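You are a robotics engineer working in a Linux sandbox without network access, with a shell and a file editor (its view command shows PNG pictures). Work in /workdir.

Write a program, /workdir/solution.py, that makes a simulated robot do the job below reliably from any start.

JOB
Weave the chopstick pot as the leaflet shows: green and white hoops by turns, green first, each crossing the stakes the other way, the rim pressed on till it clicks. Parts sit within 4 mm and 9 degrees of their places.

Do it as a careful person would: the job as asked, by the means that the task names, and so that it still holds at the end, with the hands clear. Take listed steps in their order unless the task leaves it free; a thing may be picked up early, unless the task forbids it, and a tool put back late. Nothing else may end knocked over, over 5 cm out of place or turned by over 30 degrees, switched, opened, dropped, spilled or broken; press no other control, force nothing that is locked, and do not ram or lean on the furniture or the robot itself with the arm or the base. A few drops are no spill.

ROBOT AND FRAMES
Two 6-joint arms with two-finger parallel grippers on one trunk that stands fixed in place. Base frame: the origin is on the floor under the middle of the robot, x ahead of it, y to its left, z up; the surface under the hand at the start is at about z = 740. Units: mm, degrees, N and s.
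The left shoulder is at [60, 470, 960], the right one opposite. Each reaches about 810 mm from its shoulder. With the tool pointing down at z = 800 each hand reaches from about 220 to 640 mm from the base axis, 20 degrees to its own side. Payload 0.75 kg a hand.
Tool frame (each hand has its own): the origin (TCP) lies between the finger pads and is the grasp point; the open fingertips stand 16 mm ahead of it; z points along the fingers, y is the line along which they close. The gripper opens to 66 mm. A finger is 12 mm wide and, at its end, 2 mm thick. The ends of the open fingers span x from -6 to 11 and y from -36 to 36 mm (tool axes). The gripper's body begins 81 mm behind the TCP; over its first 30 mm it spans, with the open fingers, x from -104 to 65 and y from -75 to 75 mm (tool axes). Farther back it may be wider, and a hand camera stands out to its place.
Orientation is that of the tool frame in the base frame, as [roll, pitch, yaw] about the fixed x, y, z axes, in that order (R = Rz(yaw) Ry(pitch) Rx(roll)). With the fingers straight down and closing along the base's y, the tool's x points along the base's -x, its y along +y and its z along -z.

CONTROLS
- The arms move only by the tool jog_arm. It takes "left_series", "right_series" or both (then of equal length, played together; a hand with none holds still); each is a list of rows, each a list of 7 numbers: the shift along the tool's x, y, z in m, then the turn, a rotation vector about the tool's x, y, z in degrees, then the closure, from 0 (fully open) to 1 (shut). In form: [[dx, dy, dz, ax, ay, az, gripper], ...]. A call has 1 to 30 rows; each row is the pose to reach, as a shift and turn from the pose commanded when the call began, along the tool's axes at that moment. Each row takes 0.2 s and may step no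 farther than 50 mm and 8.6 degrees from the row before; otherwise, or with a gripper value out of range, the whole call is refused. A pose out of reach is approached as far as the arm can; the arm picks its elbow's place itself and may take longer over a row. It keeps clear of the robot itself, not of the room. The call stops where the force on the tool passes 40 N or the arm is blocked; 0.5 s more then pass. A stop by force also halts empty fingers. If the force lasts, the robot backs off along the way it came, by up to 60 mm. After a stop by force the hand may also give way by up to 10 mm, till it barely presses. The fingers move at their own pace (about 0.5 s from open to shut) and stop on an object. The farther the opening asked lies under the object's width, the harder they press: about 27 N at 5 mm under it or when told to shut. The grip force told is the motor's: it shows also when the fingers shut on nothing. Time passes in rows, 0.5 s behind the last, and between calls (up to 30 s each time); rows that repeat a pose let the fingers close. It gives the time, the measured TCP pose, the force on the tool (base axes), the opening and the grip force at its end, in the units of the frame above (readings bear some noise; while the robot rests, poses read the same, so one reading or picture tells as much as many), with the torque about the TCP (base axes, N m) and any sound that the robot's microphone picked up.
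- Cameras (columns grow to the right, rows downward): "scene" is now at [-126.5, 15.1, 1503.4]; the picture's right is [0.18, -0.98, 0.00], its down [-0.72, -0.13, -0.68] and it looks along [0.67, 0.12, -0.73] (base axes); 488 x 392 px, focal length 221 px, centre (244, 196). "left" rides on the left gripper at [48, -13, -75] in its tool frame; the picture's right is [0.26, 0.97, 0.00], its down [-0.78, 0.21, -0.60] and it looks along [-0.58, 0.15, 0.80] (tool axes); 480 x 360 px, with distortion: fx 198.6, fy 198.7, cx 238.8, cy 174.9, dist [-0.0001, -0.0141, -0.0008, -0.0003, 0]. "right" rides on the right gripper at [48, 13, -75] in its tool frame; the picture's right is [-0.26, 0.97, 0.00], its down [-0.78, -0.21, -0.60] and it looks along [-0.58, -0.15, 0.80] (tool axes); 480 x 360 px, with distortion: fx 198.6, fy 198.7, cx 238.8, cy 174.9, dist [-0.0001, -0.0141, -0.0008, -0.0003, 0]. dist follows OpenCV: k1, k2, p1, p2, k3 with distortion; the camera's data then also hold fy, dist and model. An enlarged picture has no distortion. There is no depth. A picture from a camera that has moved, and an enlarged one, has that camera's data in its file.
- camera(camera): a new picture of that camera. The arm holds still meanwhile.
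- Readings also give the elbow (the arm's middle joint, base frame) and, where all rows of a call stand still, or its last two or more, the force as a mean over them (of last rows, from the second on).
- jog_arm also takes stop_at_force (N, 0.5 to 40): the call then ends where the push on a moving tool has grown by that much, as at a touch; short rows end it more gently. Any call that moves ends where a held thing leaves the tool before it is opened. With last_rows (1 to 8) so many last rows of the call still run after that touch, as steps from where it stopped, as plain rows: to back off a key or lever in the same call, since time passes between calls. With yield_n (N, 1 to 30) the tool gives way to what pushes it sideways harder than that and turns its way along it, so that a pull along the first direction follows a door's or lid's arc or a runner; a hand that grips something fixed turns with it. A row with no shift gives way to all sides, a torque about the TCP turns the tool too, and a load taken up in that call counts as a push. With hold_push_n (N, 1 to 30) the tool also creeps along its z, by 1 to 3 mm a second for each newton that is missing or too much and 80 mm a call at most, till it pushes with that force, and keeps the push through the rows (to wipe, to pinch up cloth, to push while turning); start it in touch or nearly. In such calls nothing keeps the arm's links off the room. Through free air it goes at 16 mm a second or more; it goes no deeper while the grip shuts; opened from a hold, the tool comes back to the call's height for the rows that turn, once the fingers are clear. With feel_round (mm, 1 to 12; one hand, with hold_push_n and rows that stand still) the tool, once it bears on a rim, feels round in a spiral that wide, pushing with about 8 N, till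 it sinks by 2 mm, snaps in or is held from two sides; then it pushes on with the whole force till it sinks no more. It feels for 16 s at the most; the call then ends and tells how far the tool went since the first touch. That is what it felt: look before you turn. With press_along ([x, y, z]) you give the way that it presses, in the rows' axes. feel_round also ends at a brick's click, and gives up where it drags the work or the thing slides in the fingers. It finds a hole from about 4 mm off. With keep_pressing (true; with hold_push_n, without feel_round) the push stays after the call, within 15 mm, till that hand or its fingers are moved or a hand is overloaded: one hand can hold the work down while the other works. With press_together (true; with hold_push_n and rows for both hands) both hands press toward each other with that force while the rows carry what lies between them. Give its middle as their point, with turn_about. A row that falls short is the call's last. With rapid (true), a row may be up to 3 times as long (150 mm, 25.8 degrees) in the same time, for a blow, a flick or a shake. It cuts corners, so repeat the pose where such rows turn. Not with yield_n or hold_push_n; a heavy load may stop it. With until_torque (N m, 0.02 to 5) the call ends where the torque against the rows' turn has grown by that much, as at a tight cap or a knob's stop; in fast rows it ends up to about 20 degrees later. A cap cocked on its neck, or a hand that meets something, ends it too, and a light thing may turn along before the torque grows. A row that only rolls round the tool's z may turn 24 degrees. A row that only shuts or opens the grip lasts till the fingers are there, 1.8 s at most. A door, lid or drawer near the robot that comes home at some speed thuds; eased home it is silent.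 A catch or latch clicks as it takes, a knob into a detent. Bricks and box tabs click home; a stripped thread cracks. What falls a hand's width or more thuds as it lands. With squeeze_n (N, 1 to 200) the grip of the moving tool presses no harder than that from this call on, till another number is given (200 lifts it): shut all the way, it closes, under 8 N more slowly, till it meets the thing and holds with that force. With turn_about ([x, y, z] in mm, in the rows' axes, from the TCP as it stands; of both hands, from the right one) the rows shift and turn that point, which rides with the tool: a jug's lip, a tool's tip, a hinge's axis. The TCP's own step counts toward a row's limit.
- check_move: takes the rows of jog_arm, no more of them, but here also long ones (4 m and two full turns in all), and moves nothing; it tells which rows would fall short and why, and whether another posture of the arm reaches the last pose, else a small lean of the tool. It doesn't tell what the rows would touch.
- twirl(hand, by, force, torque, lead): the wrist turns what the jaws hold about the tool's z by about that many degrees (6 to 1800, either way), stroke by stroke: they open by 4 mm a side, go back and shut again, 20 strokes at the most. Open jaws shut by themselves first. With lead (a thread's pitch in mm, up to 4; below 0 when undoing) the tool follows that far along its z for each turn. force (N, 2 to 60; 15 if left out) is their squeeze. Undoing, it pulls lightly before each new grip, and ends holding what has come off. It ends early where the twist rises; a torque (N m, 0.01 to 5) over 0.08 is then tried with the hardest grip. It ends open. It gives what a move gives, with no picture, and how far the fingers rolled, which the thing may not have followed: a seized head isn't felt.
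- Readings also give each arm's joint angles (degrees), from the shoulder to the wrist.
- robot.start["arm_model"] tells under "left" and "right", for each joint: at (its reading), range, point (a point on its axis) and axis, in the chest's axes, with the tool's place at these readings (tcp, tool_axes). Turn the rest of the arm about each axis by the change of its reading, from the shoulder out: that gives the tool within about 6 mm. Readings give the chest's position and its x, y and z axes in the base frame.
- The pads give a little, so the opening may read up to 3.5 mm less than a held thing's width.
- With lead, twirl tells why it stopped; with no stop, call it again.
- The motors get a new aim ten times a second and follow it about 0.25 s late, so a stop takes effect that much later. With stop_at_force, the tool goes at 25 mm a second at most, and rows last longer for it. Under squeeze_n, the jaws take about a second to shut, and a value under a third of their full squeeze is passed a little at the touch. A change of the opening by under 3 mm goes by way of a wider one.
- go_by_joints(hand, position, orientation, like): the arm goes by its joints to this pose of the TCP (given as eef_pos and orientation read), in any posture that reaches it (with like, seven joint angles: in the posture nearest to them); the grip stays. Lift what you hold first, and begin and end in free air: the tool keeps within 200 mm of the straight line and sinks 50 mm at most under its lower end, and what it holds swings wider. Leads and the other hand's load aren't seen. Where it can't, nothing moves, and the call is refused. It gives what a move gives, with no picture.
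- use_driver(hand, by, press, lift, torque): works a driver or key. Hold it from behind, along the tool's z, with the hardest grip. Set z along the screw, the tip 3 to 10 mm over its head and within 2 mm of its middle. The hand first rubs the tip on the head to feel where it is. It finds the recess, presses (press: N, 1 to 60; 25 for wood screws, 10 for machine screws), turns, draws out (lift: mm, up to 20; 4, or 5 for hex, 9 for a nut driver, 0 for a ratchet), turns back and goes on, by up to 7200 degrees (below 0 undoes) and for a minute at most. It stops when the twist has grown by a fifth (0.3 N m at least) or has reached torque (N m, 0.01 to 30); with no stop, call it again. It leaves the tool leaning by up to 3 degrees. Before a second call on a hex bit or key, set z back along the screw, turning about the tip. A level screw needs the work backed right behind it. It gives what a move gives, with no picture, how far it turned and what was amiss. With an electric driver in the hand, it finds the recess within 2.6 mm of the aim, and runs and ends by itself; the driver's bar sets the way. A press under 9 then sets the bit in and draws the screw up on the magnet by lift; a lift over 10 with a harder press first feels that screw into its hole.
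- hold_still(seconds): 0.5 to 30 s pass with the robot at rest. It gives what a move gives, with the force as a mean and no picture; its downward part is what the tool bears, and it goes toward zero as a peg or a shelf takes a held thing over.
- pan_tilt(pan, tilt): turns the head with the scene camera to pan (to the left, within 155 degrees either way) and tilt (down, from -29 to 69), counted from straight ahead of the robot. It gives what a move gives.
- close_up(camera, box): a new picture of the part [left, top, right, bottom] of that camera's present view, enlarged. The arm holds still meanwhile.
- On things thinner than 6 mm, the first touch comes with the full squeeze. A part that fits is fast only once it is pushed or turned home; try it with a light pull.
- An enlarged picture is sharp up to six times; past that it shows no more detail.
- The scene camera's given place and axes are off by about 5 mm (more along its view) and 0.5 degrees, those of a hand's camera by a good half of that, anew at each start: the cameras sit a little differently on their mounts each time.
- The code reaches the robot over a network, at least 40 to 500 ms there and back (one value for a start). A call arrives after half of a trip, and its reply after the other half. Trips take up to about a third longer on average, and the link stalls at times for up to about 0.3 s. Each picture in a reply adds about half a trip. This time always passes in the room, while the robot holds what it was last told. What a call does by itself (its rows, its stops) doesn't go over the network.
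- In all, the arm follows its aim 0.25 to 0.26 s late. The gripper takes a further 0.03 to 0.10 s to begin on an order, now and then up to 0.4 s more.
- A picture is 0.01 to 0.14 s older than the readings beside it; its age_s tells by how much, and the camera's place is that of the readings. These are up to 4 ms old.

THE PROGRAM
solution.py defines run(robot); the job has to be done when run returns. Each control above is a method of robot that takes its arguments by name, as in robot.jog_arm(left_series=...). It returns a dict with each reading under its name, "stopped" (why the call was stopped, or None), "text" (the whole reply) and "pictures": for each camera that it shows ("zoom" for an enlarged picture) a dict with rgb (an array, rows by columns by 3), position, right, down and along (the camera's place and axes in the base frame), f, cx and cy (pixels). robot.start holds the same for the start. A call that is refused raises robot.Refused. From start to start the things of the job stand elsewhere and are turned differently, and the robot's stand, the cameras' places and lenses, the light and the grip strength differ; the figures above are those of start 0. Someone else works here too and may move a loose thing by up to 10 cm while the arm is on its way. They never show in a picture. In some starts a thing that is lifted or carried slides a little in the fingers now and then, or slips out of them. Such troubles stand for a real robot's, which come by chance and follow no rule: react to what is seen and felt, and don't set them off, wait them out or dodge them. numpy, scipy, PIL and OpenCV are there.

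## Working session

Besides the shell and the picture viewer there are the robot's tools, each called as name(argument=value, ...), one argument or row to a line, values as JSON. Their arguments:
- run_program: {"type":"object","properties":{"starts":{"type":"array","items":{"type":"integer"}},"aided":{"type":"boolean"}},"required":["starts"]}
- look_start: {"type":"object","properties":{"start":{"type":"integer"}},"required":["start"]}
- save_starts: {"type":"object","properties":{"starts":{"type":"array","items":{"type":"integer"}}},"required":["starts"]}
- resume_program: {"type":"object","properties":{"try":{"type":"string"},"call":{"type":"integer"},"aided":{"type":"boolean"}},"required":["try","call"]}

Start 0 reads:
time_s: 0.0
left_eef_pos: [372.8, 189.9, 986.1]
left_orientation: [179.5, -0.5, 179.9]
left_contact_force: [0.5, -0.3, 0.2]
left_moment: [0.0, 0.06, 0.0]
left_gripper_width: 65.8
left_gripper_force: 0.1
left_joint angles: [41.9, 13.3, 0.0, 86.7, 0.0, 80.7, 41.8]
left_elbow: [155.7, 382.7, 1240.6]
right_eef_pos: [381.9, -170.3, 993.9]
right_orientation: [-179.4, -0.5, -179.9]
right_contact_force: [0.2, 0.1, -0.1]
right_moment: [-0.02, 0.0, -0.04]
right_gripper_width: 65.9
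right_gripper_force: 0.1
right_joint angles: [43.0, 16.9, 0.0, 80.0, 0.0, 83.9, 42.8]
right_elbow: [167.8, -371.1, 1231.9]
chest position: [-0.0, -0.1, 960.1]
chest axes: [[1.0, -0.0002, 0.0], [0.0002, 1.0, 0.0], [0.0, 0.0, 1.0]]
head pan, tilt: [10.6, 47.1]
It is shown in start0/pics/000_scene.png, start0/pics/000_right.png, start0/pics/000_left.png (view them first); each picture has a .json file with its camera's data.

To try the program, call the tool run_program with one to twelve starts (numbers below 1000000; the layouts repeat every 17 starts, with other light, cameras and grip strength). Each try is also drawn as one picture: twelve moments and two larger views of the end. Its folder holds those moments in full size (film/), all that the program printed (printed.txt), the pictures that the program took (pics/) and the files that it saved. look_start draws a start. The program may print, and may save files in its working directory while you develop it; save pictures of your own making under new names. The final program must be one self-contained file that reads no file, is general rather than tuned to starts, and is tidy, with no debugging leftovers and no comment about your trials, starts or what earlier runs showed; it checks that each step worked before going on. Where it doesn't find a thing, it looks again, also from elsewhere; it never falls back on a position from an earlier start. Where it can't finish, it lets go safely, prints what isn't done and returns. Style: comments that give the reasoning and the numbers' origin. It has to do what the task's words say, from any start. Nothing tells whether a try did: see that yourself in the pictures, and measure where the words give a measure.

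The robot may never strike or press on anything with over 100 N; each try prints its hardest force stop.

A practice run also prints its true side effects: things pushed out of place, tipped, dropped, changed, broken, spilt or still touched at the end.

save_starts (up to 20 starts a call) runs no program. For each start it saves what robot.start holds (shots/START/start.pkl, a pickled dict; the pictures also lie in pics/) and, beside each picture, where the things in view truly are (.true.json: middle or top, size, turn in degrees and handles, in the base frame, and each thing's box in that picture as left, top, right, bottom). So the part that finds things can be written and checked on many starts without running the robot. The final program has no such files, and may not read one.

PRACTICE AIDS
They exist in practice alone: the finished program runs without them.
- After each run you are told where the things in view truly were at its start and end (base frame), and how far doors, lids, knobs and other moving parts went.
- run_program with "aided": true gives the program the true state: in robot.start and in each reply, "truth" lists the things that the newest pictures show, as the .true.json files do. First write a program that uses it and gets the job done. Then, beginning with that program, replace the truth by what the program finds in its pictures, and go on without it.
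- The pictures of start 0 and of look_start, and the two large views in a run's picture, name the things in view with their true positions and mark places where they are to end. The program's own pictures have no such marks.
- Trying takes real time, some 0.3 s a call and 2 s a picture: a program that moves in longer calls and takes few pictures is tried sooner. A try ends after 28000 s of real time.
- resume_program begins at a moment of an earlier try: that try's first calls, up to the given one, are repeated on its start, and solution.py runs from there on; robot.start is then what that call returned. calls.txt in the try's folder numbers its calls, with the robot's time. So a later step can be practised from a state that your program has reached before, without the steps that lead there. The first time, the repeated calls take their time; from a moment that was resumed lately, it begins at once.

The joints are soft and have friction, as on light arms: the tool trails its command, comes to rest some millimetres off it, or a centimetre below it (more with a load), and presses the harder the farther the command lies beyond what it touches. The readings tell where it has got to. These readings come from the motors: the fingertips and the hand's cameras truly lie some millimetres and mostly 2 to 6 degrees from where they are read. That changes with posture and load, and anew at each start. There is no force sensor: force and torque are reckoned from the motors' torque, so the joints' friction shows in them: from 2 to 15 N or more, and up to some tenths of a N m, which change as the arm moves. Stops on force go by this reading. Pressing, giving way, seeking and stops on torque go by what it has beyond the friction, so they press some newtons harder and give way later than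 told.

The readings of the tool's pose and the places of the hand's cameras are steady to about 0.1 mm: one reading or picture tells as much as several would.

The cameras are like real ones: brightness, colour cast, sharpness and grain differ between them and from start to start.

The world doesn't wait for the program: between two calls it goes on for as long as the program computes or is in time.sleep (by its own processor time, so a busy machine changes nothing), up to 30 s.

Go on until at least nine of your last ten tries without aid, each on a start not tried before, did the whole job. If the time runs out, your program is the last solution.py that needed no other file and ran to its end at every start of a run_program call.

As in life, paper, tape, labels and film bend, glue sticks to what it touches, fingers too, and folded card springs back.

```bash
cd /workdir; ls -laR . | head -50; cat start0/pics/*.json; nproc; free -g; python3 -V; pip list 2>/dev/null
```

```text
.:
total 16
drwxr-xr-x  4 agent agent 4096 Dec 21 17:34 .
drwxr-xr-x 22 root  root  4096 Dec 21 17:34 ..
drwxr-xr-x  2 agent agent 4096 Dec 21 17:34 pics
drwxr-xr-x  3 agent agent 4096 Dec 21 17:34 start0

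./pics:
total 8
drwxr-xr-x 2 agent agent 4096 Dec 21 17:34 .
drwxr-xr-x 4 agent agent 4096 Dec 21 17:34 ..

./start0:
total 12
drwxr-xr-x 3 agent agent 4096 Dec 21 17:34 .
drwxr-xr-x 4 agent agent 4096 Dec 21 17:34 ..
drwxr-xr-x 2 agent agent 4096 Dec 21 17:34 pics

./start0/pics:
total 724
drwxr-xr-x 2 agent agent   4096 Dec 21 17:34 .
drwxr-xr-x 3 agent agent   4096 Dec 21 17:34 ..
-rw-r--r-- 1 agent agent    276 Jan  1  1970 000_left.json
-rw-r--r-- 1 agent agent 241128 Jan  1  1970 000_left.png
-rw-r--r-- 1 agent agent    278 Jan  1  1970 000_right.json
-rw-r--r-- 1 agent agent 229829 Jan  1  1970 000_right.png
-rw-r--r-- 1 agent agent    193 Jan  1  1970 000_scene.json
-rw-r--r-- 1 agent agent 242329 Jan  1  1970 000_scene.png
{"position": [325.7, 176.7, 1060.5], "right": [-0.2532, 0.9674, 0.0105], "down": [0.7813, 0.198, 0.5919], "along": [0.5705, 0.1582, -0.8059], "f": 198.6, "cx": 238.8, "cy": 174.9, "fy": 198.7, "dist": [-0.0001, -0.0141, -0.0008, -0.0003, 0], "model": "radial", "age_s": 0.033}{"position": [334.1, -157.8, 1069.4], "right": [0.2557, 0.9667, -0.0122], "down": [0.781, -0.1991, 0.592], "along": [0.5698, -0.1609, -0.8058], "f": 198.6, "cx": 238.8, "cy": 174.9, "fy": 198.7, "dist": [-0.0001, -0.0141, -0.0008, -0.0003, 0], "model": "radial", "age_s": 0.044}{"position": [-126.5, 15.1, 1503.4], "right": [0.1838, -0.983, 0.0], "down": [-0.7205, -0.1348, -0.6802], "along": [0.6686, 0.125, -0.733], "f": 221.2, "cx": 244.0, "cy": 196.0, "age_s": 0.051}2
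               total        used        free      shared  buff/cache   available
Mem:               3           0           3           0           0           3
Swap:              0           0           0
Python 3.13.15
```

View /workdir/start0/pics/000_scene.png

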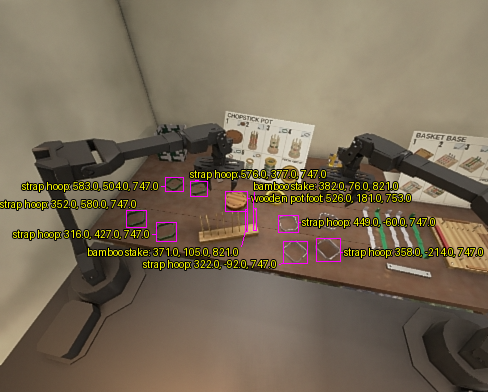

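View /workdir/start0/pics/000_right.png

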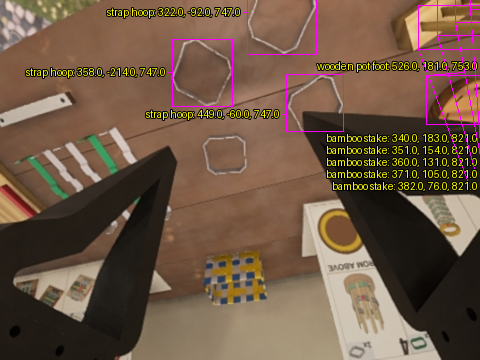

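View /workdir/start0/pics/000_left.png

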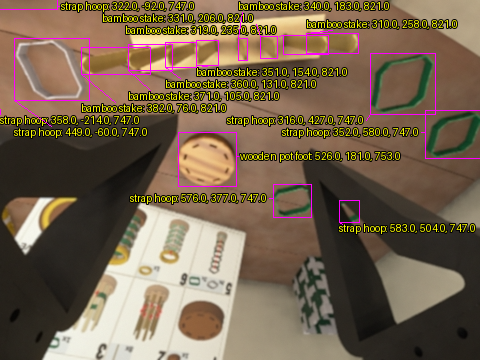

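save_starts(
  starts=[0,1,2,3,4,5,6,7,8,9,10,11,12,13,14,15,16],
)

```text
shots/0: start.pkl, pics/000_scene.true.json, pics/000_right.true.json, pics/000_left.true.json
shots/1: start.pkl, pics/000_scene.true.json, pics/000_right.true.json, pics/000_left.true.json
shots/2: start.pkl, pics/000_scene.true.json, pics/000_right.true.json, pics/000_left.true.json
shots/3: start.pkl, pics/000_scene.true.json, pics/000_right.true.json, pics/000_left.true.json
shots/4: start.pkl, pics/000_scene.true.json, pics/000_right.true.json, pics/000_left.true.json
shots/5: start.pkl, pics/000_scene.true.json, pics/000_right.true.json, pics/000_left.true.json
shots/6: start.pkl, pics/000_scene.true.json, pics/000_right.true.json, pics/000_left.true.json
shots/7: start.pkl, pics/000_scene.true.json, pics/000_right.true.json, pics/000_left.true.json
shots/8: start.pkl, pics/000_scene.true.json, pics/000_right.true.json, pics/000_left.true.json
shots/9: start.pkl, pics/000_scene.true.json, pics/000_right.true.json, pics/000_left.true.json
shots/10: start.pkl, pics/000_scene.true.json, pics/000_right.true.json, pics/000_left.true.json
shots/11: start.pkl, pics/000_scene.true.json, pics/000_right.true.json, pics/000_left.true.json
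shots/12: start.pkl, pics/000_scene.true.json, pics/000_right.true.json, pics/000_left.true.json
shots/13: start.pkl, pics/000_scene.true.json, pics/000_right.true.json, pics/000_left.true.json
shots/14: start.pkl, pics/000_scene.true.json, pics/000_right.true.json, pics/000_left.true.json
shots/15: start.pkl, pics/000_scene.true.json, pics/000_right.true.json, pics/000_left.true.json
shots/16: start.pkl, pics/000_scene.true.json, pics/000_right.true.json, pics/000_left.true.json
```

look_start(
  start=1,
)

```text
time_s: 0.0
left_eef_pos: [340.2, 98.7, 1019.0]
left_orientation: [179.3, -0.5, 180.0]
left_contact_force: [0.2, 0.5, -0.2]
left_moment: [0.0, -0.02, 0.01]
left_gripper_width: 65.8
left_gripper_force: 0.2
left_joint angles: [53.0, 22.1, 0.0, 67.3, 0.0, 91.4, 52.9]
left_elbow: [159.5, 336.2, 1217.0]
right_eef_pos: [455.6, -325.5, 1016.9]
right_orientation: [-179.9, -0.6, -179.9]
right_contact_force: [-0.5, 0.4, 0.2]
right_moment: [-0.01, -0.05, 0.0]
right_gripper_width: 65.8
right_gripper_force: 0.0
right_joint angles: [20.0, 12.8, 0.0, 81.6, 0.1, 86.3, 19.8]
right_elbow: [175.6, -425.2, 1237.0]
chest position: [0.0, -0.1, 960.1]
chest axes: [[1.0, 0.0, 0.0], [0.0, 1.0, 0.0], [0.0, 0.0, 1.0]]
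head pan, tilt: [7.3, 50.6]
pictures: runs/002_start1/pics/000_scene.png, runs/002_start1/pics/000_right.png, runs/002_start1/pics/000_left.png
```

View /workdir/runs/002_start1/pics/000_scene.png

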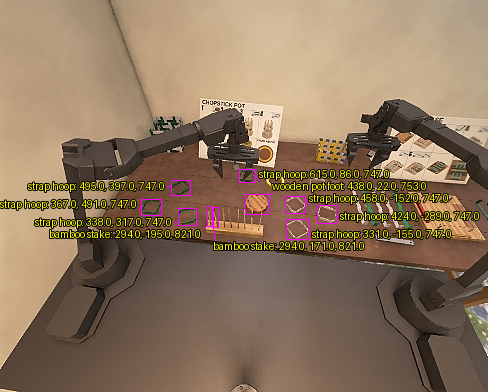

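```bash
cd /workdir; mkdir -p dev; cat > solution.py <<'EOF'
import numpy as np
from PIL import Image
def run(robot):
    print([m for m in dir(robot) if not m.startswith('_')])
    print(robot.start.get('truth'))
    r = robot.go_by_joints(hand='left', position=[330,480,1050], orientation=[180,0,180])
    print(r['text'])
    r = robot.go_by_joints(hand='right', position=[330,-480,1050], orientation=[180,0,180])
    print(r['text'])
    r = robot.pan_tilt(pan=10, tilt=40)
    print(r['text'], r['pictures'].keys())
    r = robot.camera(camera='scene')
    print(r['text'], r['pictures'].keys())
    for box in ([215,130,325,218],[215,130,270,174],[260,135,315,179],[215,170,270,214],[260,170,315,214],[190,200,290,280],[140,180,260,280],[260,200,360,290]):
        r = robot.close_up(camera='scene', box=box)
        print(r['text'], r['pictures'].keys())
        p=r['pictures']['zoom']; print({a:(b if a!='rgb' else b.shape) for a,b in p.items()})
EOF
```

```text
(no output)
```

run_program(
  starts=[0],
  aided=true,
)

```text
start 0: the program ran to its end; ended at 6 s after 12 calls; force stops 0; side effects: none; picture: runs/003_start0/film.png
truly, at the start (base frame, mm): wooden pot foot middle [526.0, 181.0, 753.0], turned 86.0 degrees; bamboo stake middle [310.0, 258.0, 821.0], turned -68.0 degrees; bamboo stake middle [319.0, 235.0, 821.0], turned -68.0 degrees; bamboo stake middle [331.0, 206.0, 821.0], turned -68.0 degrees; bamboo stake middle [340.0, 183.0, 821.0], turned -68.0 degrees; bamboo stake middle [351.0, 154.0, 821.0], turned -68.0 degrees; bamboo stake middle [360.0, 131.0, 821.0], turned -68.0 degrees; bamboo stake middle [371.0, 105.0, 821.0], turned -68.0 degrees; bamboo stake middle [382.0, 76.0, 821.0], turned -68.0 degrees;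 strap hoop middle [316.0, 427.0, 747.0], turned 166.0 degrees; strap hoop middle [322.0, -92.0, 747.0], turned 7.0 degrees; strap hoop middle [352.0, 580.0, 747.0], turned -101.0 degrees; strap hoop middle [358.0, -214.0, 747.0], turned 179.0 degrees; strap hoop middle [576.0, 377.0, 747.0], turned -9.0 degrees; strap hoop middle [449.0, -60.0, 747.0], turned -26.0 degrees; strap hoop middle [583.0, 504.0, 747.0], turned -68.0 degrees
truly, at the end (base frame, mm): wooden pot foot middle [526.0, 181.0, 753.0], turned 86.0 degrees; bamboo stake middle [310.0, 258.0, 821.0], turned -68.0 degrees; bamboo stake middle [319.0, 235.0, 821.0], turned -68.0 degrees; bamboo stake middle [331.0, 206.0, 821.0], turned -68.0 degrees; bamboo stake middle [340.0, 183.0, 821.0], turned -68.0 degrees; bamboo stake middle [351.0, 154.0, 821.0], turned -68.0 degrees; bamboo stake middle [360.0, 131.0, 821.0], turned -68.0 degrees; bamboo stake middle [371.0, 105.0, 821.0], turned -68.0 degrees; bamboo stake middle [382.0, 76.0, 821.0], turned -68.0 degrees; strap hoop middle [316.0, 427.0, 747.0], turned 166.0 degrees; strap hoop middle [322.0, -92.0, 747.0], turned 7.0 degrees; strap hoop middle [352.0, 580.0, 747.0], turned -101.0 degrees; strap hoop middle [358.0, -214.0, 747.0], turned 179.0 degrees; strap hoop middle [576.0, 377.0, 747.0], turned -9.0 degrees; strap hoop middle [449.0, -60.0, 747.0], turned -26.0 degrees; strap hoop middle [583.0, 504.0, 747.0], turned -68.0 degrees
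ray([-120.6,   15.3, 1514.1]), 'right': array([ 0.174 , -0.9847,  0.    ]), 'down': array([-0.6319, -0.1117, -0.7669]), 'along': array([ 0.7552,  0.1334, -0.6417]), 'f': 981.1, 'cx': 128.7, 'cy': 293.6, 'age_s': 0.038, 'rgb': (392, 488, 3)}
8.87 times; it has an f, cx and cy of its own dict_keys(['zoom'])
{'position': array([-120.6,   15.3, 1514.1]), 'right': array([ 0.174 , -0.9847,  0.    ]), 'down': array([-0.6319, -0.1117, -0.7669]), 'along': array([ 0.7552,  0.1334, -0.6417]), 'f': 1962.2, 'cx': 257.3, 'cy': 586.4, 'age_s': 0.031, 'rgb': (392, 488, 3)}
8.87 times; it has an f, cx and cy of its own dict_keys(['zoom'])
{'position': array([-120.6,   15.3, 1514.1]), 'right': array([ 0.174 , -0.9847,  0.    ]), 'down': array([-0.6319, -0.1117, -0.7669]), 'along': array([ 0.7552,  0.1334, -0.6417]), 'f': 1962.2, 'cx': -142.0, 'cy': 542.0, 'age_s': 0.023, 'rgb': (392, 488, 3)}
8.87 times; it has an f, cx and cy of its own dict_keys(['zoom'])
{'position': array([-120.6,   15.3, 1514.1]), 'right': array([ 0.174 , -0.9847,  0.    ]), 'down': array([-0.6319, -0.1117, -0.7669]), 'along': array([ 0.7552,  0.1334, -0.6417]), 'f': 1962.2, 'cx': 257.3, 'cy': 231.5, 'age_s': 0.029, 'rgb': (392, 488, 3)}
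8.87 times; it has an f, cx and cy of its own dict_keys(['zoom'])
{'position': array([-120.6,   15.3, 1514.1]), 'right': array([ 0.174 , -0.9847,  0.    ]), 'down': array([-0.6319, -0.1117, -0.7669]), 'along': array([ 0.7552,  0.1334, -0.6417]), 'f': 1962.2, 'cx': -142.0, 'cy': 231.5, 'age_s': 0.022, 'rgb': (392, 488, 3)}
4.88 times; it has an f, cx and cy of its own dict_keys(['zoom'])
{'position': array([-120.6,   15.3, 1514.1]), 'right': array([ 0.174 , -0.9847,  0.    ]), 'down': array([-0.6319, -0.1117, -0.7669]), 'along': array([ 0.7552,  0.1334, -0.6417]), 'f': 1079.2, 'cx': 263.5, 'cy': -18.7, 'age_s': 0.038, 'rgb': (392, 488, 3)}
3.92 times; it has an f, cx and cy of its own dict_keys(['zoom'])
{'position': array([-120.6,   15.3, 1514.1]), 'right': array([ 0.174 , -0.9847,  0.    ]), 'down': array([-0.6319, -0.1117, -0.7669]), 'along': array([ 0.7552,  0.1334, -0.6417]), 'f': 866.9, 'cx': 416.5, 'cy': 62.7, 'age_s': 0.03, 'rgb': (392, 488, 3)}
4.35 times; it has an f, cx and cy of its own dict_keys(['zoom'])
{'position': array([-120.6,   15.3, 1514.1]), 'right': array([ 0.174 , -0.9847,  0.    ]), 'down': array([-0.6319, -0.1117, -0.7669]), 'along': array([ 0.7552,  0.1334, -0.6417]), 'f': 963.2, 'cx': -43.5, 'cy': -17.4, 'age_s': 0.046, 'rgb': (392, 488, 3)}
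```

```bash
cd /workdir; ls -R runs/003_start0; cat runs/003_start0/printed.txt | cut -c1-600 | head -90; cat runs/003_start0/calls.txt
cat > dev/montage.py <<'EOF'
import sys
from PIL import Image, ImageDraw
def montage(files,out,cols=3,scale=1.0):
    ims=[Image.open(f).convert('RGB') for f in files]
    w=max(i.width for i in ims);h=max(i.height for i in ims)
    w=int(w*scale);h=int(h*scale)
    rows=(len(ims)+cols-1)//cols
    M=Image.new('RGB',(w*cols,h*rows))
    for k,(i,f) in enumerate(zip(ims,files)):
        i=i.resize((int(i.width*scale),int(i.height*scale)),Image.LANCZOS)
        ImageDraw.Draw(i).text((2,2),'/'.join(f.split('/')[-3::2]),fill=(255,255,0))
        M.paste(i,((k%cols)*w,(k//cols)*h))
    M.save(out)
if __name__=='__main__':
    montage(sys.argv[4:],sys.argv[1],int(sys.argv[2]),float(sys.argv[3]))
EOF
python3 dev/montage.py /tmp/m.png 3 1.3 runs/003_start0/pics/*.png
```

```text
runs/003_start0:
calls.txt
film
film.png
pics
printed.txt
solution.py

runs/003_start0/film:
00_0s.png
01_0s.png
02_0s.png
03_5s.png
04_5s.png
05_5s.png
06_5s.png
07_5s.png
08_5s.png
09_6s.png
10_6s.png
11_6s.png

runs/003_start0/pics:
000_left.json
000_left.png
000_right.json
000_right.png
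000_scene.json
000_scene.png
004_scene.json
004_scene.png
005_zoom.json
005_zoom.png
006_zoom.json
006_zoom.png
007_zoom.json
007_zoom.png
008_zoom.json
008_zoom.png
009_zoom.json
009_zoom.png
010_zoom.json
010_zoom.png
011_zoom.json
011_zoom.png
012_zoom.json
012_zoom.png
['Refused', 'start']
[{'name': 'wooden pot foot', 'centre': [526.0, 181.0, 753.0], 'size': [100.0, 100.0, 26.0], 'yaw': 86.0, 'tilt': 0, 'foot_top_z': [740.0, 766.0]}, {'name': 'bamboo stake', 'centre': [310.0, 258.0, 821.0], 'size': [3.0, 11.0, 151.0], 'yaw': -68.0, 'tilt': 1, 'foot_top_z': [746.0, 897.0]}, {'name': 'bamboo stake', 'centre': [319.0, 235.0, 821.0], 'size': [3.0, 11.0, 151.0], 'yaw': -68.0, 'tilt': 1, 'foot_top_z': [746.0, 897.0]}, {'name': 'bamboo stake', 'centre': [331.0, 206.0, 821.0], 'size': [3.0, 11.0, 151.0], 'yaw': -68.0, 'tilt': 1, 'foot_top_z': [746.0, 897.0]}, {'name': 'bamboo stake', 'c
time_s: 1.7
left_eef_pos: [333.9, 479.5, 1044.2]
left_orientation: [179.9, -1.0, 180.0]
left_contact_force: [13.6, -1.2, 3.8]
left_moment: [0.07, -0.37, 0.04]
left_gripper_width: 65.8
left_gripper_force: 0.0
left_joint angles: [-1.9, -15.3, 0.0, 109.3, -0.1, 87.0, -2.0]
left_elbow: [38.4, 466.7, 1266.9]
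right_eef_pos: [382.0, -170.3, 994.1]
right_orientation: [-179.4, -0.5, -179.9]
right_contact_force: [-4.4, -4.8, -3.1]
right_moment: [0.23, -0.14, 0.01]
right_gripper_width: 65.9
right_gripper_force: 0.1
right_joint angles: [43.0, 16.9, 0.0, 79.9, -0.1, 84.0, 42.8]
right_elbow: [167.8, -371.1, 1231.9]
chest position: [-0.0, -0.1, 960.1]
chest axes: [[1.0, 0.0001, 0.0], [-0.0001, 1.0, 0.0], [0.0, 0.0, 1.0]]
head pan, tilt: [10.6, 47.1]
time_s: 3.4
left_eef_pos: [332.7, 479.7, 1043.5]
left_orientation: [-180.0, -1.1, 180.0]
left_contact_force: [11.5, -0.9, 4.0]
left_moment: [0.06, -0.28, 0.03]
left_gripper_width: 65.8
left_gripper_force: 0.1
left_joint angles: [-2.0, -15.4, 0.0, 109.6, -0.1, 87.0, -2.0]
left_elbow: [38.4, 466.7, 1266.9]
right_eef_pos: [333.4, -479.8, 1043.6]
right_orientation: [-179.9, -1.2, 179.9]
right_contact_force: [12.2, -0.7, 3.6]
right_moment: [-0.09, -0.29, -0.01]
right_gripper_width: 65.9
right_gripper_force: 0.0
right_joint angles: [-1.9, -15.3, 0.0, 109.4, -0.1, 87.1, -1.9]
right_elbow: [37.7, -469.1, 1266.8]
chest position: [-0.0, -0.1, 960.1]
chest axes: [[1.0, -0.0001, 0.0], [0.0001, 1.0, 0.0], [0.0, 0.0, 1.0]]
head pan, tilt: [10.6, 47.1]
time_s: 4.5
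left_eef_pos: [332.4, 479.8, 1043.4]
left_orientation: [-180.0, -1.2, 180.0]
left_contact_force: [10.4, 0.1, 2.4]
left_moment: [0.07, -0.25, 0.03]
left_gripper_width: 65.8
left_gripper_force: 0.2
left_joint angles: [-2.0, -15.4, 0.0, 109.6, -0.1, 87.0, -2.0]
left_elbow: [38.4, 466.7, 1266.9]
right_eef_pos: [332.6, -479.9, 1043.1]
right_orientation: [180.0, -1.3, 179.8]
right_contact_force: [12.6, 0.1, 3.2]
right_moment: [-0.07, -0.28, -0.04]
right_gripper_width: 65.9
right_gripper_force: 0.0
right_joint angles: [-2.0, -15.3, 0.0, 109.6, -0.1, 87.1, -1.9]
right_elbow: [39.2, -470.1, 1263.5]
chest position: [-0.0, -0.1, 960.1]
chest axes: [[1.0, 0.0, 0.0], [0.0, 1.0, 0.0], [0.0, 0.0, 1.0]]
head pan, tilt: [10.0, 39.9] dict_keys([])
taken dict_keys(['scene'])
4.44 times; it has an f, cx and cy of its own dict_keys(['zoom'])
{'position': array([-120.6,   15.3, 1514.1]), 'right': array([ 0.174 , -0.9847,  0.    ]), 'down': array([-0.6319, -0.1117, -0.7669]), 'along': array([ 0.7552,  0.1334, -0.6417]), 'f': 981.1, 'cx': 128.7, 'cy': 293.6, 'age_s': 0.038, 'rgb': (392, 488, 3)}
8.87 times; it has an f, cx and cy of its own dict_keys(['zoom'])
{'position': array([-120.6,   15.3, 1514.1]), 'right': array([ 0.174 , -0.9847,  0.    ]), 'down': array([-0.6319, -0.1117, -0.7669]), 'along': array([ 0.7552,  0.1334, -0.6417]), 'f': 1962.2, 'cx': 257.3, 'cy': 586.4, 'age_s': 0.031, 'rgb': (392, 488, 3)}
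8.87 times; it has an f, cx and cy of its own dict_keys(['zoom'])
{'position': array([-120.6,   15.3, 1514.1]), 'right': array([ 0.174 , -0.9847,  0.    ]), 'down': array([-0.6319, -0.1117, -0.7669]), 'along': array([ 0.7552,  0.1334, -0.6417]), 'f': 1962.2, 'cx': -142.0, 'cy': 542.0, 'age_s': 0.023, 'rgb': (392, 488, 3)}
8.87 times; it has an f, cx and cy of its own dict_keys(['zoom'])
{'position': array([-120.6,   15.3, 1514.1]), 'right': array([ 0.174 , -0.9847,  0.    ]), 'down': array([-0.6319, -0.1117, -0.7669]), 'along': array([ 0.7552,  0.1334, -0.6417]), 'f': 1962.2, 'cx': 257.3, 'cy': 231.5, 'age_s': 0.029, 'rgb': (392, 488, 3)}
8.87 times; it has an f, cx and cy of its own dict_keys(['zoom'])
{'position': array([-120.6,   15.3, 1514.1]), 'right': array([ 0.174 , -0.9847,  0.    ]), 'down': array([-0.6319, -0.1117, -0.7669]), 'along': array([ 0.7552,  0.1334, -0.6417]), 'f': 1962.2, 'cx': -142.0, 'cy': 231.5, 'age_s': 0.022, 'rgb': (392, 488, 3)}
4.88 times; it has an f, cx and cy of its own dict_keys(['zoom'])
{'position': array([-120.6,   15.3, 1514.1]), 'right': array([ 0.174 , -0.9847,  0.    ]), 'down': array([-0.6319, -0.1117, -0.7669]), 'along': array([ 0.7552,  0.1334, -0.6417]), 'f': 1079.2, 'cx': 263.5, 'cy': -18.7, 'age_s': 0.038, 'rgb': (392, 488, 3)}
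3.92 times; it has an f, cx and cy of its own dict_keys(['zoom'])
{'position': array([-120.6,   15.3, 1514.1]), 'right': array([ 0.174 , -0.9847,  0.    ]), 'down': array([-0.6319, -0.1117, -0.7669]), 'along': array([ 0.7552,  0.1334, -0.6417]), 'f': 866.9, 'cx': 416.5, 'cy': 62.7, 'age_s': 0.03, 'rgb': (392, 488, 3)}
4.35 times; it has an f, cx and cy of its own dict_keys(['zoom'])
{'position': array([-120.6,   15.3, 1514.1]), 'right': array([ 0.174 , -0.9847,  0.    ]), 'down': array([-0.6319, -0.1117, -0.7669]), 'along': array([ 0.7552,  0.1334, -0.6417]), 'f': 963.2, 'cx': -43.5, 'cy': -17.4, 'age_s': 0.046, 'rgb': (392, 488, 3)}
1 1.7 s go_by_joints
2 3.4 s go_by_joints
3 4.5 s pan_tilt
4 4.7 s camera
5 4.8 s close_up
6 5.0 s close_up
7 5.1 s close_up
8 5.3 s close_up
9 5.4 s close_up
10 5.6 s close_up
11 5.7 s close_up
12 5.9 s close_up
```

View /tmp/m.png

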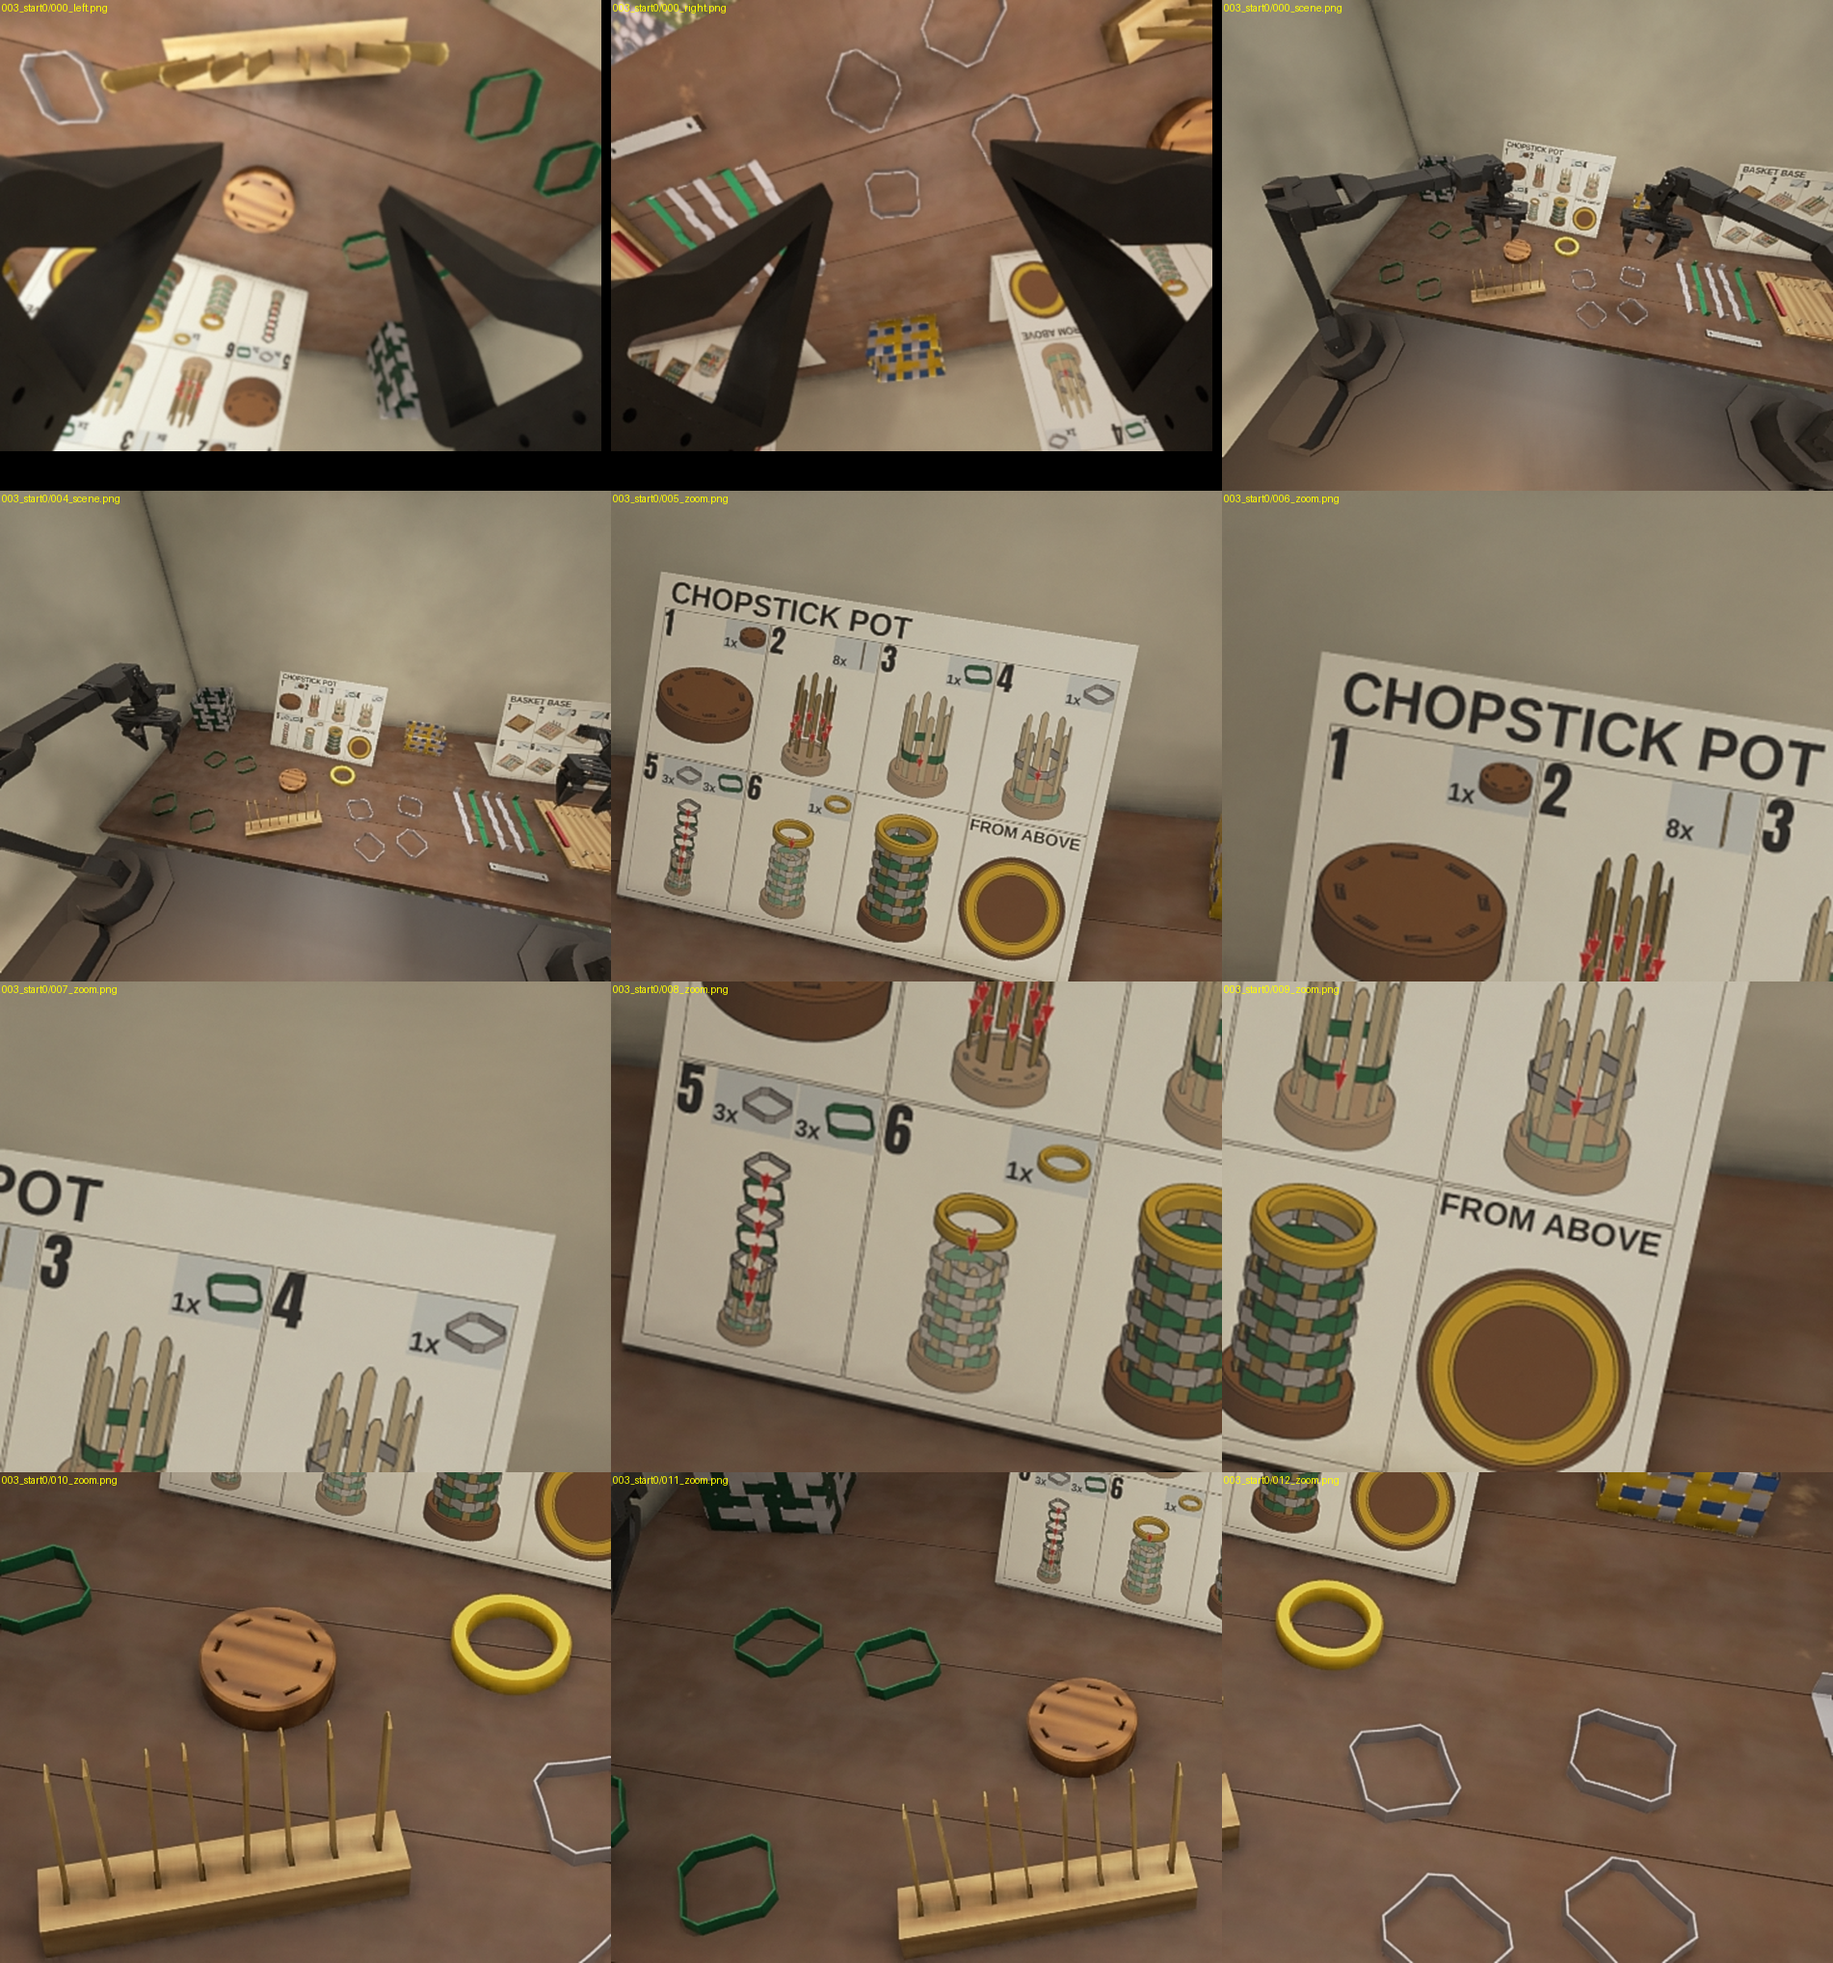

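```bash
cd /workdir; python3 - <<'EOF'
import json,glob,pickle
from PIL import Image, ImageDraw
M=Image.new('RGB',(4*480,5*300))
for s in range(17):
    im=Image.open(f'shots/{s}/pics/000_scene.png').convert('RGB').crop((100,100,420,300)).resize((480,300),Image.LANCZOS)
    ImageDraw.Draw(im).text((2,2),str(s),fill=(255,255,0))
    M.paste(im,((s%4)*480,(s//4)*300))
    th={}
    for c in ('scene','left','right'):
        for t in json.load(open(f'shots/{s}/pics/000_{c}.true.json'))['things']:
            th[(t['name'],tuple(t['centre']))]=t
    print('start',s)
    st=[t for t in th.values() if 'stake' in t['name']]
    st.sort(key=lambda t:t['centre'][1])
    if st: print('  stakes',len(st),st[0]['centre'],st[-1]['centre'],st[0]['yaw'],set(t['tilt'] for t in st),st[0]['size'])
    print('  hoops',[tuple(int(v) for v in t['centre'][:2]) for t in th.values() if 'hoop' in t['name']])
    for t in th.values():
        if 'stake' not in t['name'] and 'hoop' not in t['name']: print('  ',t['name'],t['centre'],t['size'],t['yaw'],{k:v for k,v in t.items() if k not in('name','centre','size','yaw','tilt','box')})
M.save('/tmp/m.png')
EOF
```

```text
start 0
  stakes 8 [382.0, 76.0, 821.0] [310.0, 258.0, 821.0] -68.0 {1} [3.0, 11.0, 151.0]
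  hoops [(316, 427), (322, -92), (352, 580), (358, -214), (576, 377), (449, -60), (583, 504)]
   wooden pot foot [526.0, 181.0, 753.0] [100.0, 100.0, 26.0] 86.0 {'foot_top_z': [740.0, 766.0]}
start 1
  stakes 8 [297.0, 0.0, 821.0] [294.0, 195.0, 821.0] -89.0 {1} [3.0, 11.0, 151.0]
  hoops [(338, 317), (331, -155), (367, 491), (424, -289), (615, 86), (458, -152), (495, 397)]
   wooden pot foot [438.0, 22.0, 753.0] [100.0, 100.0, 26.0] 45.0 {'foot_top_z': [740.0, 766.0]}
start 2
  stakes 8 [256.0, 38.0, 821.0] [277.0, 233.0, 821.0] -96.0 {1} [3.0, 11.0, 151.0]
  hoops [(411, 208), (301, -96), (332, 422), (292, -298), (573, 310), (446, -160), (439, 424)]
   wooden pot foot [452.0, 68.0, 753.0] [100.0, 100.0, 26.0] -174.0 {'foot_top_z': [740.0, 766.0]}
start 3
  stakes 8 [248.0, 45.0, 821.0] [331.0, 222.0, 821.0] -115.0 {1} [3.0, 11.0, 151.0]
  hoops [(260, 345), (293, -44), (310, 471), (274, -171), (450, 367), (412, -49), (575, 571)]
   wooden pot foot [465.0, 210.0, 753.0] [100.0, 100.0, 26.0] 4.0 {'foot_top_z': [740.0, 766.0]}
start 4
  stakes 8 [263.0, -58.0, 821.0] [250.0, 137.0, 821.0] -86.0 {1} [3.0, 11.0, 151.0]
  hoops [(280, 245), (241, -162), (266, 413), (237, -309), (497, 257), (353, -41), (523, 373)]
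   wooden pot foot [371.0, 114.0, 753.0] [100.0, 100.0, 26.0] -22.0 {'foot_top_z': [740.0, 766.0]}
start 5
  stakes 8 [439.0, 5.0, 821.0] [445.0, 201.0, 821.0] -92.0 {1} [3.0, 11.0, 151.0]
  hoops [(354, 283), (320, 0), (327, 408), (335, -292), (532, 367), (446, -115), (493, 499)]
   wooden pot foot [582.0, 120.0, 753.0] [100.0, 100.0, 26.0] -68.0 {'foot_top_z': [740.0, 766.0]}
start 6
  stakes 8 [297.0, -54.0, 821.0] [316.0, 141.0, 821.0] -95.0 {1} [3.0, 11.0, 151.0]
  hoops [(303, 245), (278, -162), (290, 382), (268, -319), (420, 153), (409, -89), (462, 425)]
   wooden pot foot [551.0, 144.0, 753.0] [100.0, 100.0, 26.0] -178.0 {'foot_top_z': [740.0, 766.0]}
start 7
  stakes 8 [297.0, 94.0, 821.0] [318.0, 288.0, 821.0] -96.0 {1} [3.0, 11.0, 151.0]
  hoops [(407, 231), (399, -152), (342, 495), (339, -289), (537, 278), (448, -26), (559, 419)]
   wooden pot foot [431.0, 101.0, 753.0] [100.0, 100.0, 26.0] -73.0 {'foot_top_z': [740.0, 766.0]}
start 8
  stakes 8 [218.0, 111.0, 821.0] [250.0, 304.0, 821.0] -99.0 {1} [3.0, 11.0, 151.0]
  hoops [(250, 431), (259, 0), (250, 642), (246, -212), (400, 341), (380, 18), (412, 532)]
   wooden pot foot [404.0, 167.0, 753.0] [100.0, 100.0, 26.0] 152.0 {'foot_top_z': [740.0, 766.0]}
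start 9
  stakes 8 [350.0, -88.0, 821.0] [331.0, 108.0, 821.0] -84.0 {1} [3.0, 11.0, 151.0]
  hoops [(332, 271), (366, -203), (405, 454), (357, -324), (500, 207), (487, -95), (605, 354)]
   wooden pot foot [559.0, 46.0, 753.0] [100.0, 100.0, 26.0] -73.0 {'foot_top_z': [740.0, 766.0]}
start 10
  stakes 8 [303.0, 49.0, 821.0] [364.0, 235.0, 821.0] -108.0 {1} [3.0, 11.0, 151.0]
  hoops [(274, 349), (308, -131), (311, 475), (305, -277), (460, 355), (439, -70), (498, 488)]
   wooden pot foot [509.0, 175.0, 753.0] [100.0, 100.0, 26.0] 104.0 {'foot_top_z': [740.0, 766.0]}
start 11
  stakes 8 [388.0, -80.0, 821.0] [346.0, 112.0, 821.0] -78.0 {1} [3.0, 11.0, 151.0]
  hoops [(385, 220), (506, -66), (387, 368), (398, -299), (506, 199), (484, -177), (576, 336)]
   wooden pot foot [655.0, 114.0, 753.0] [100.0, 100.0, 26.0] -122.0 {'foot_top_z': [740.0, 766.0]}
start 12
  stakes 8 [389.0, -16.0, 821.0] [299.0, 158.0, 821.0] -63.0 {1} [3.0, 11.0, 151.0]
  hoops [(355, 327), (329, -119), (341, 477), (351, -283), (563, 213), (485, -81), (509, 461)]
   wooden pot foot [547.0, 52.0, 753.0] [100.0, 100.0, 26.0] 10.0 {'foot_top_z': [740.0, 766.0]}
start 13
  stakes 8 [263.0, -54.0, 821.0] [263.0, 142.0, 821.0] -90.0 {1} [3.0, 11.0, 151.0]
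  hoops [(279, 241), (302, -148), (304, 412), (303, -321), (481, 242), (439, -153), (446, 425)]
   wooden pot foot [475.0, 9.0, 753.0] [100.0, 100.0, 26.0] -152.0 {'foot_top_z': [740.0, 766.0]}
start 14
  stakes 8 [275.0, -20.0, 821.0] [275.0, 176.0, 821.0] -90.0 {1} [3.0, 11.0, 151.0]
  hoops [(296, 299), (269, -121), (361, 463), (335, -252), (454, 247), (423, -129), (482, 373)]
   wooden pot foot [454.0, 93.0, 753.0] [100.0, 100.0, 26.0] 69.0 {'foot_top_z': [740.0, 766.0]}
start 15
  stakes 8 [222.0, 63.0, 821.0] [221.0, 259.0, 821.0] -90.0 {1} [3.0, 11.0, 151.0]
  hoops [(221, 336), (235, -32), (231, 455), (295, -306), (362, 338), (368, -85), (364, 508)]
   wooden pot foot [409.0, 137.0, 753.0] [100.0, 100.0, 26.0] 170.0 {'foot_top_z': [740.0, 766.0]}
start 16
  stakes 8 [249.0, 163.0, 821.0] [296.0, 353.0, 821.0] -104.0 {1} [3.0, 11.0, 151.0]
  hoops [(401, 348), (290, 11), (302, 482), (345, -153), (554, 391), (462, 86), (428, 545)]
   wooden pot foot [489.0, 231.0, 753.0] [100.0, 100.0, 26.0] -8.0 {'foot_top_z': [740.0, 766.0]}
```

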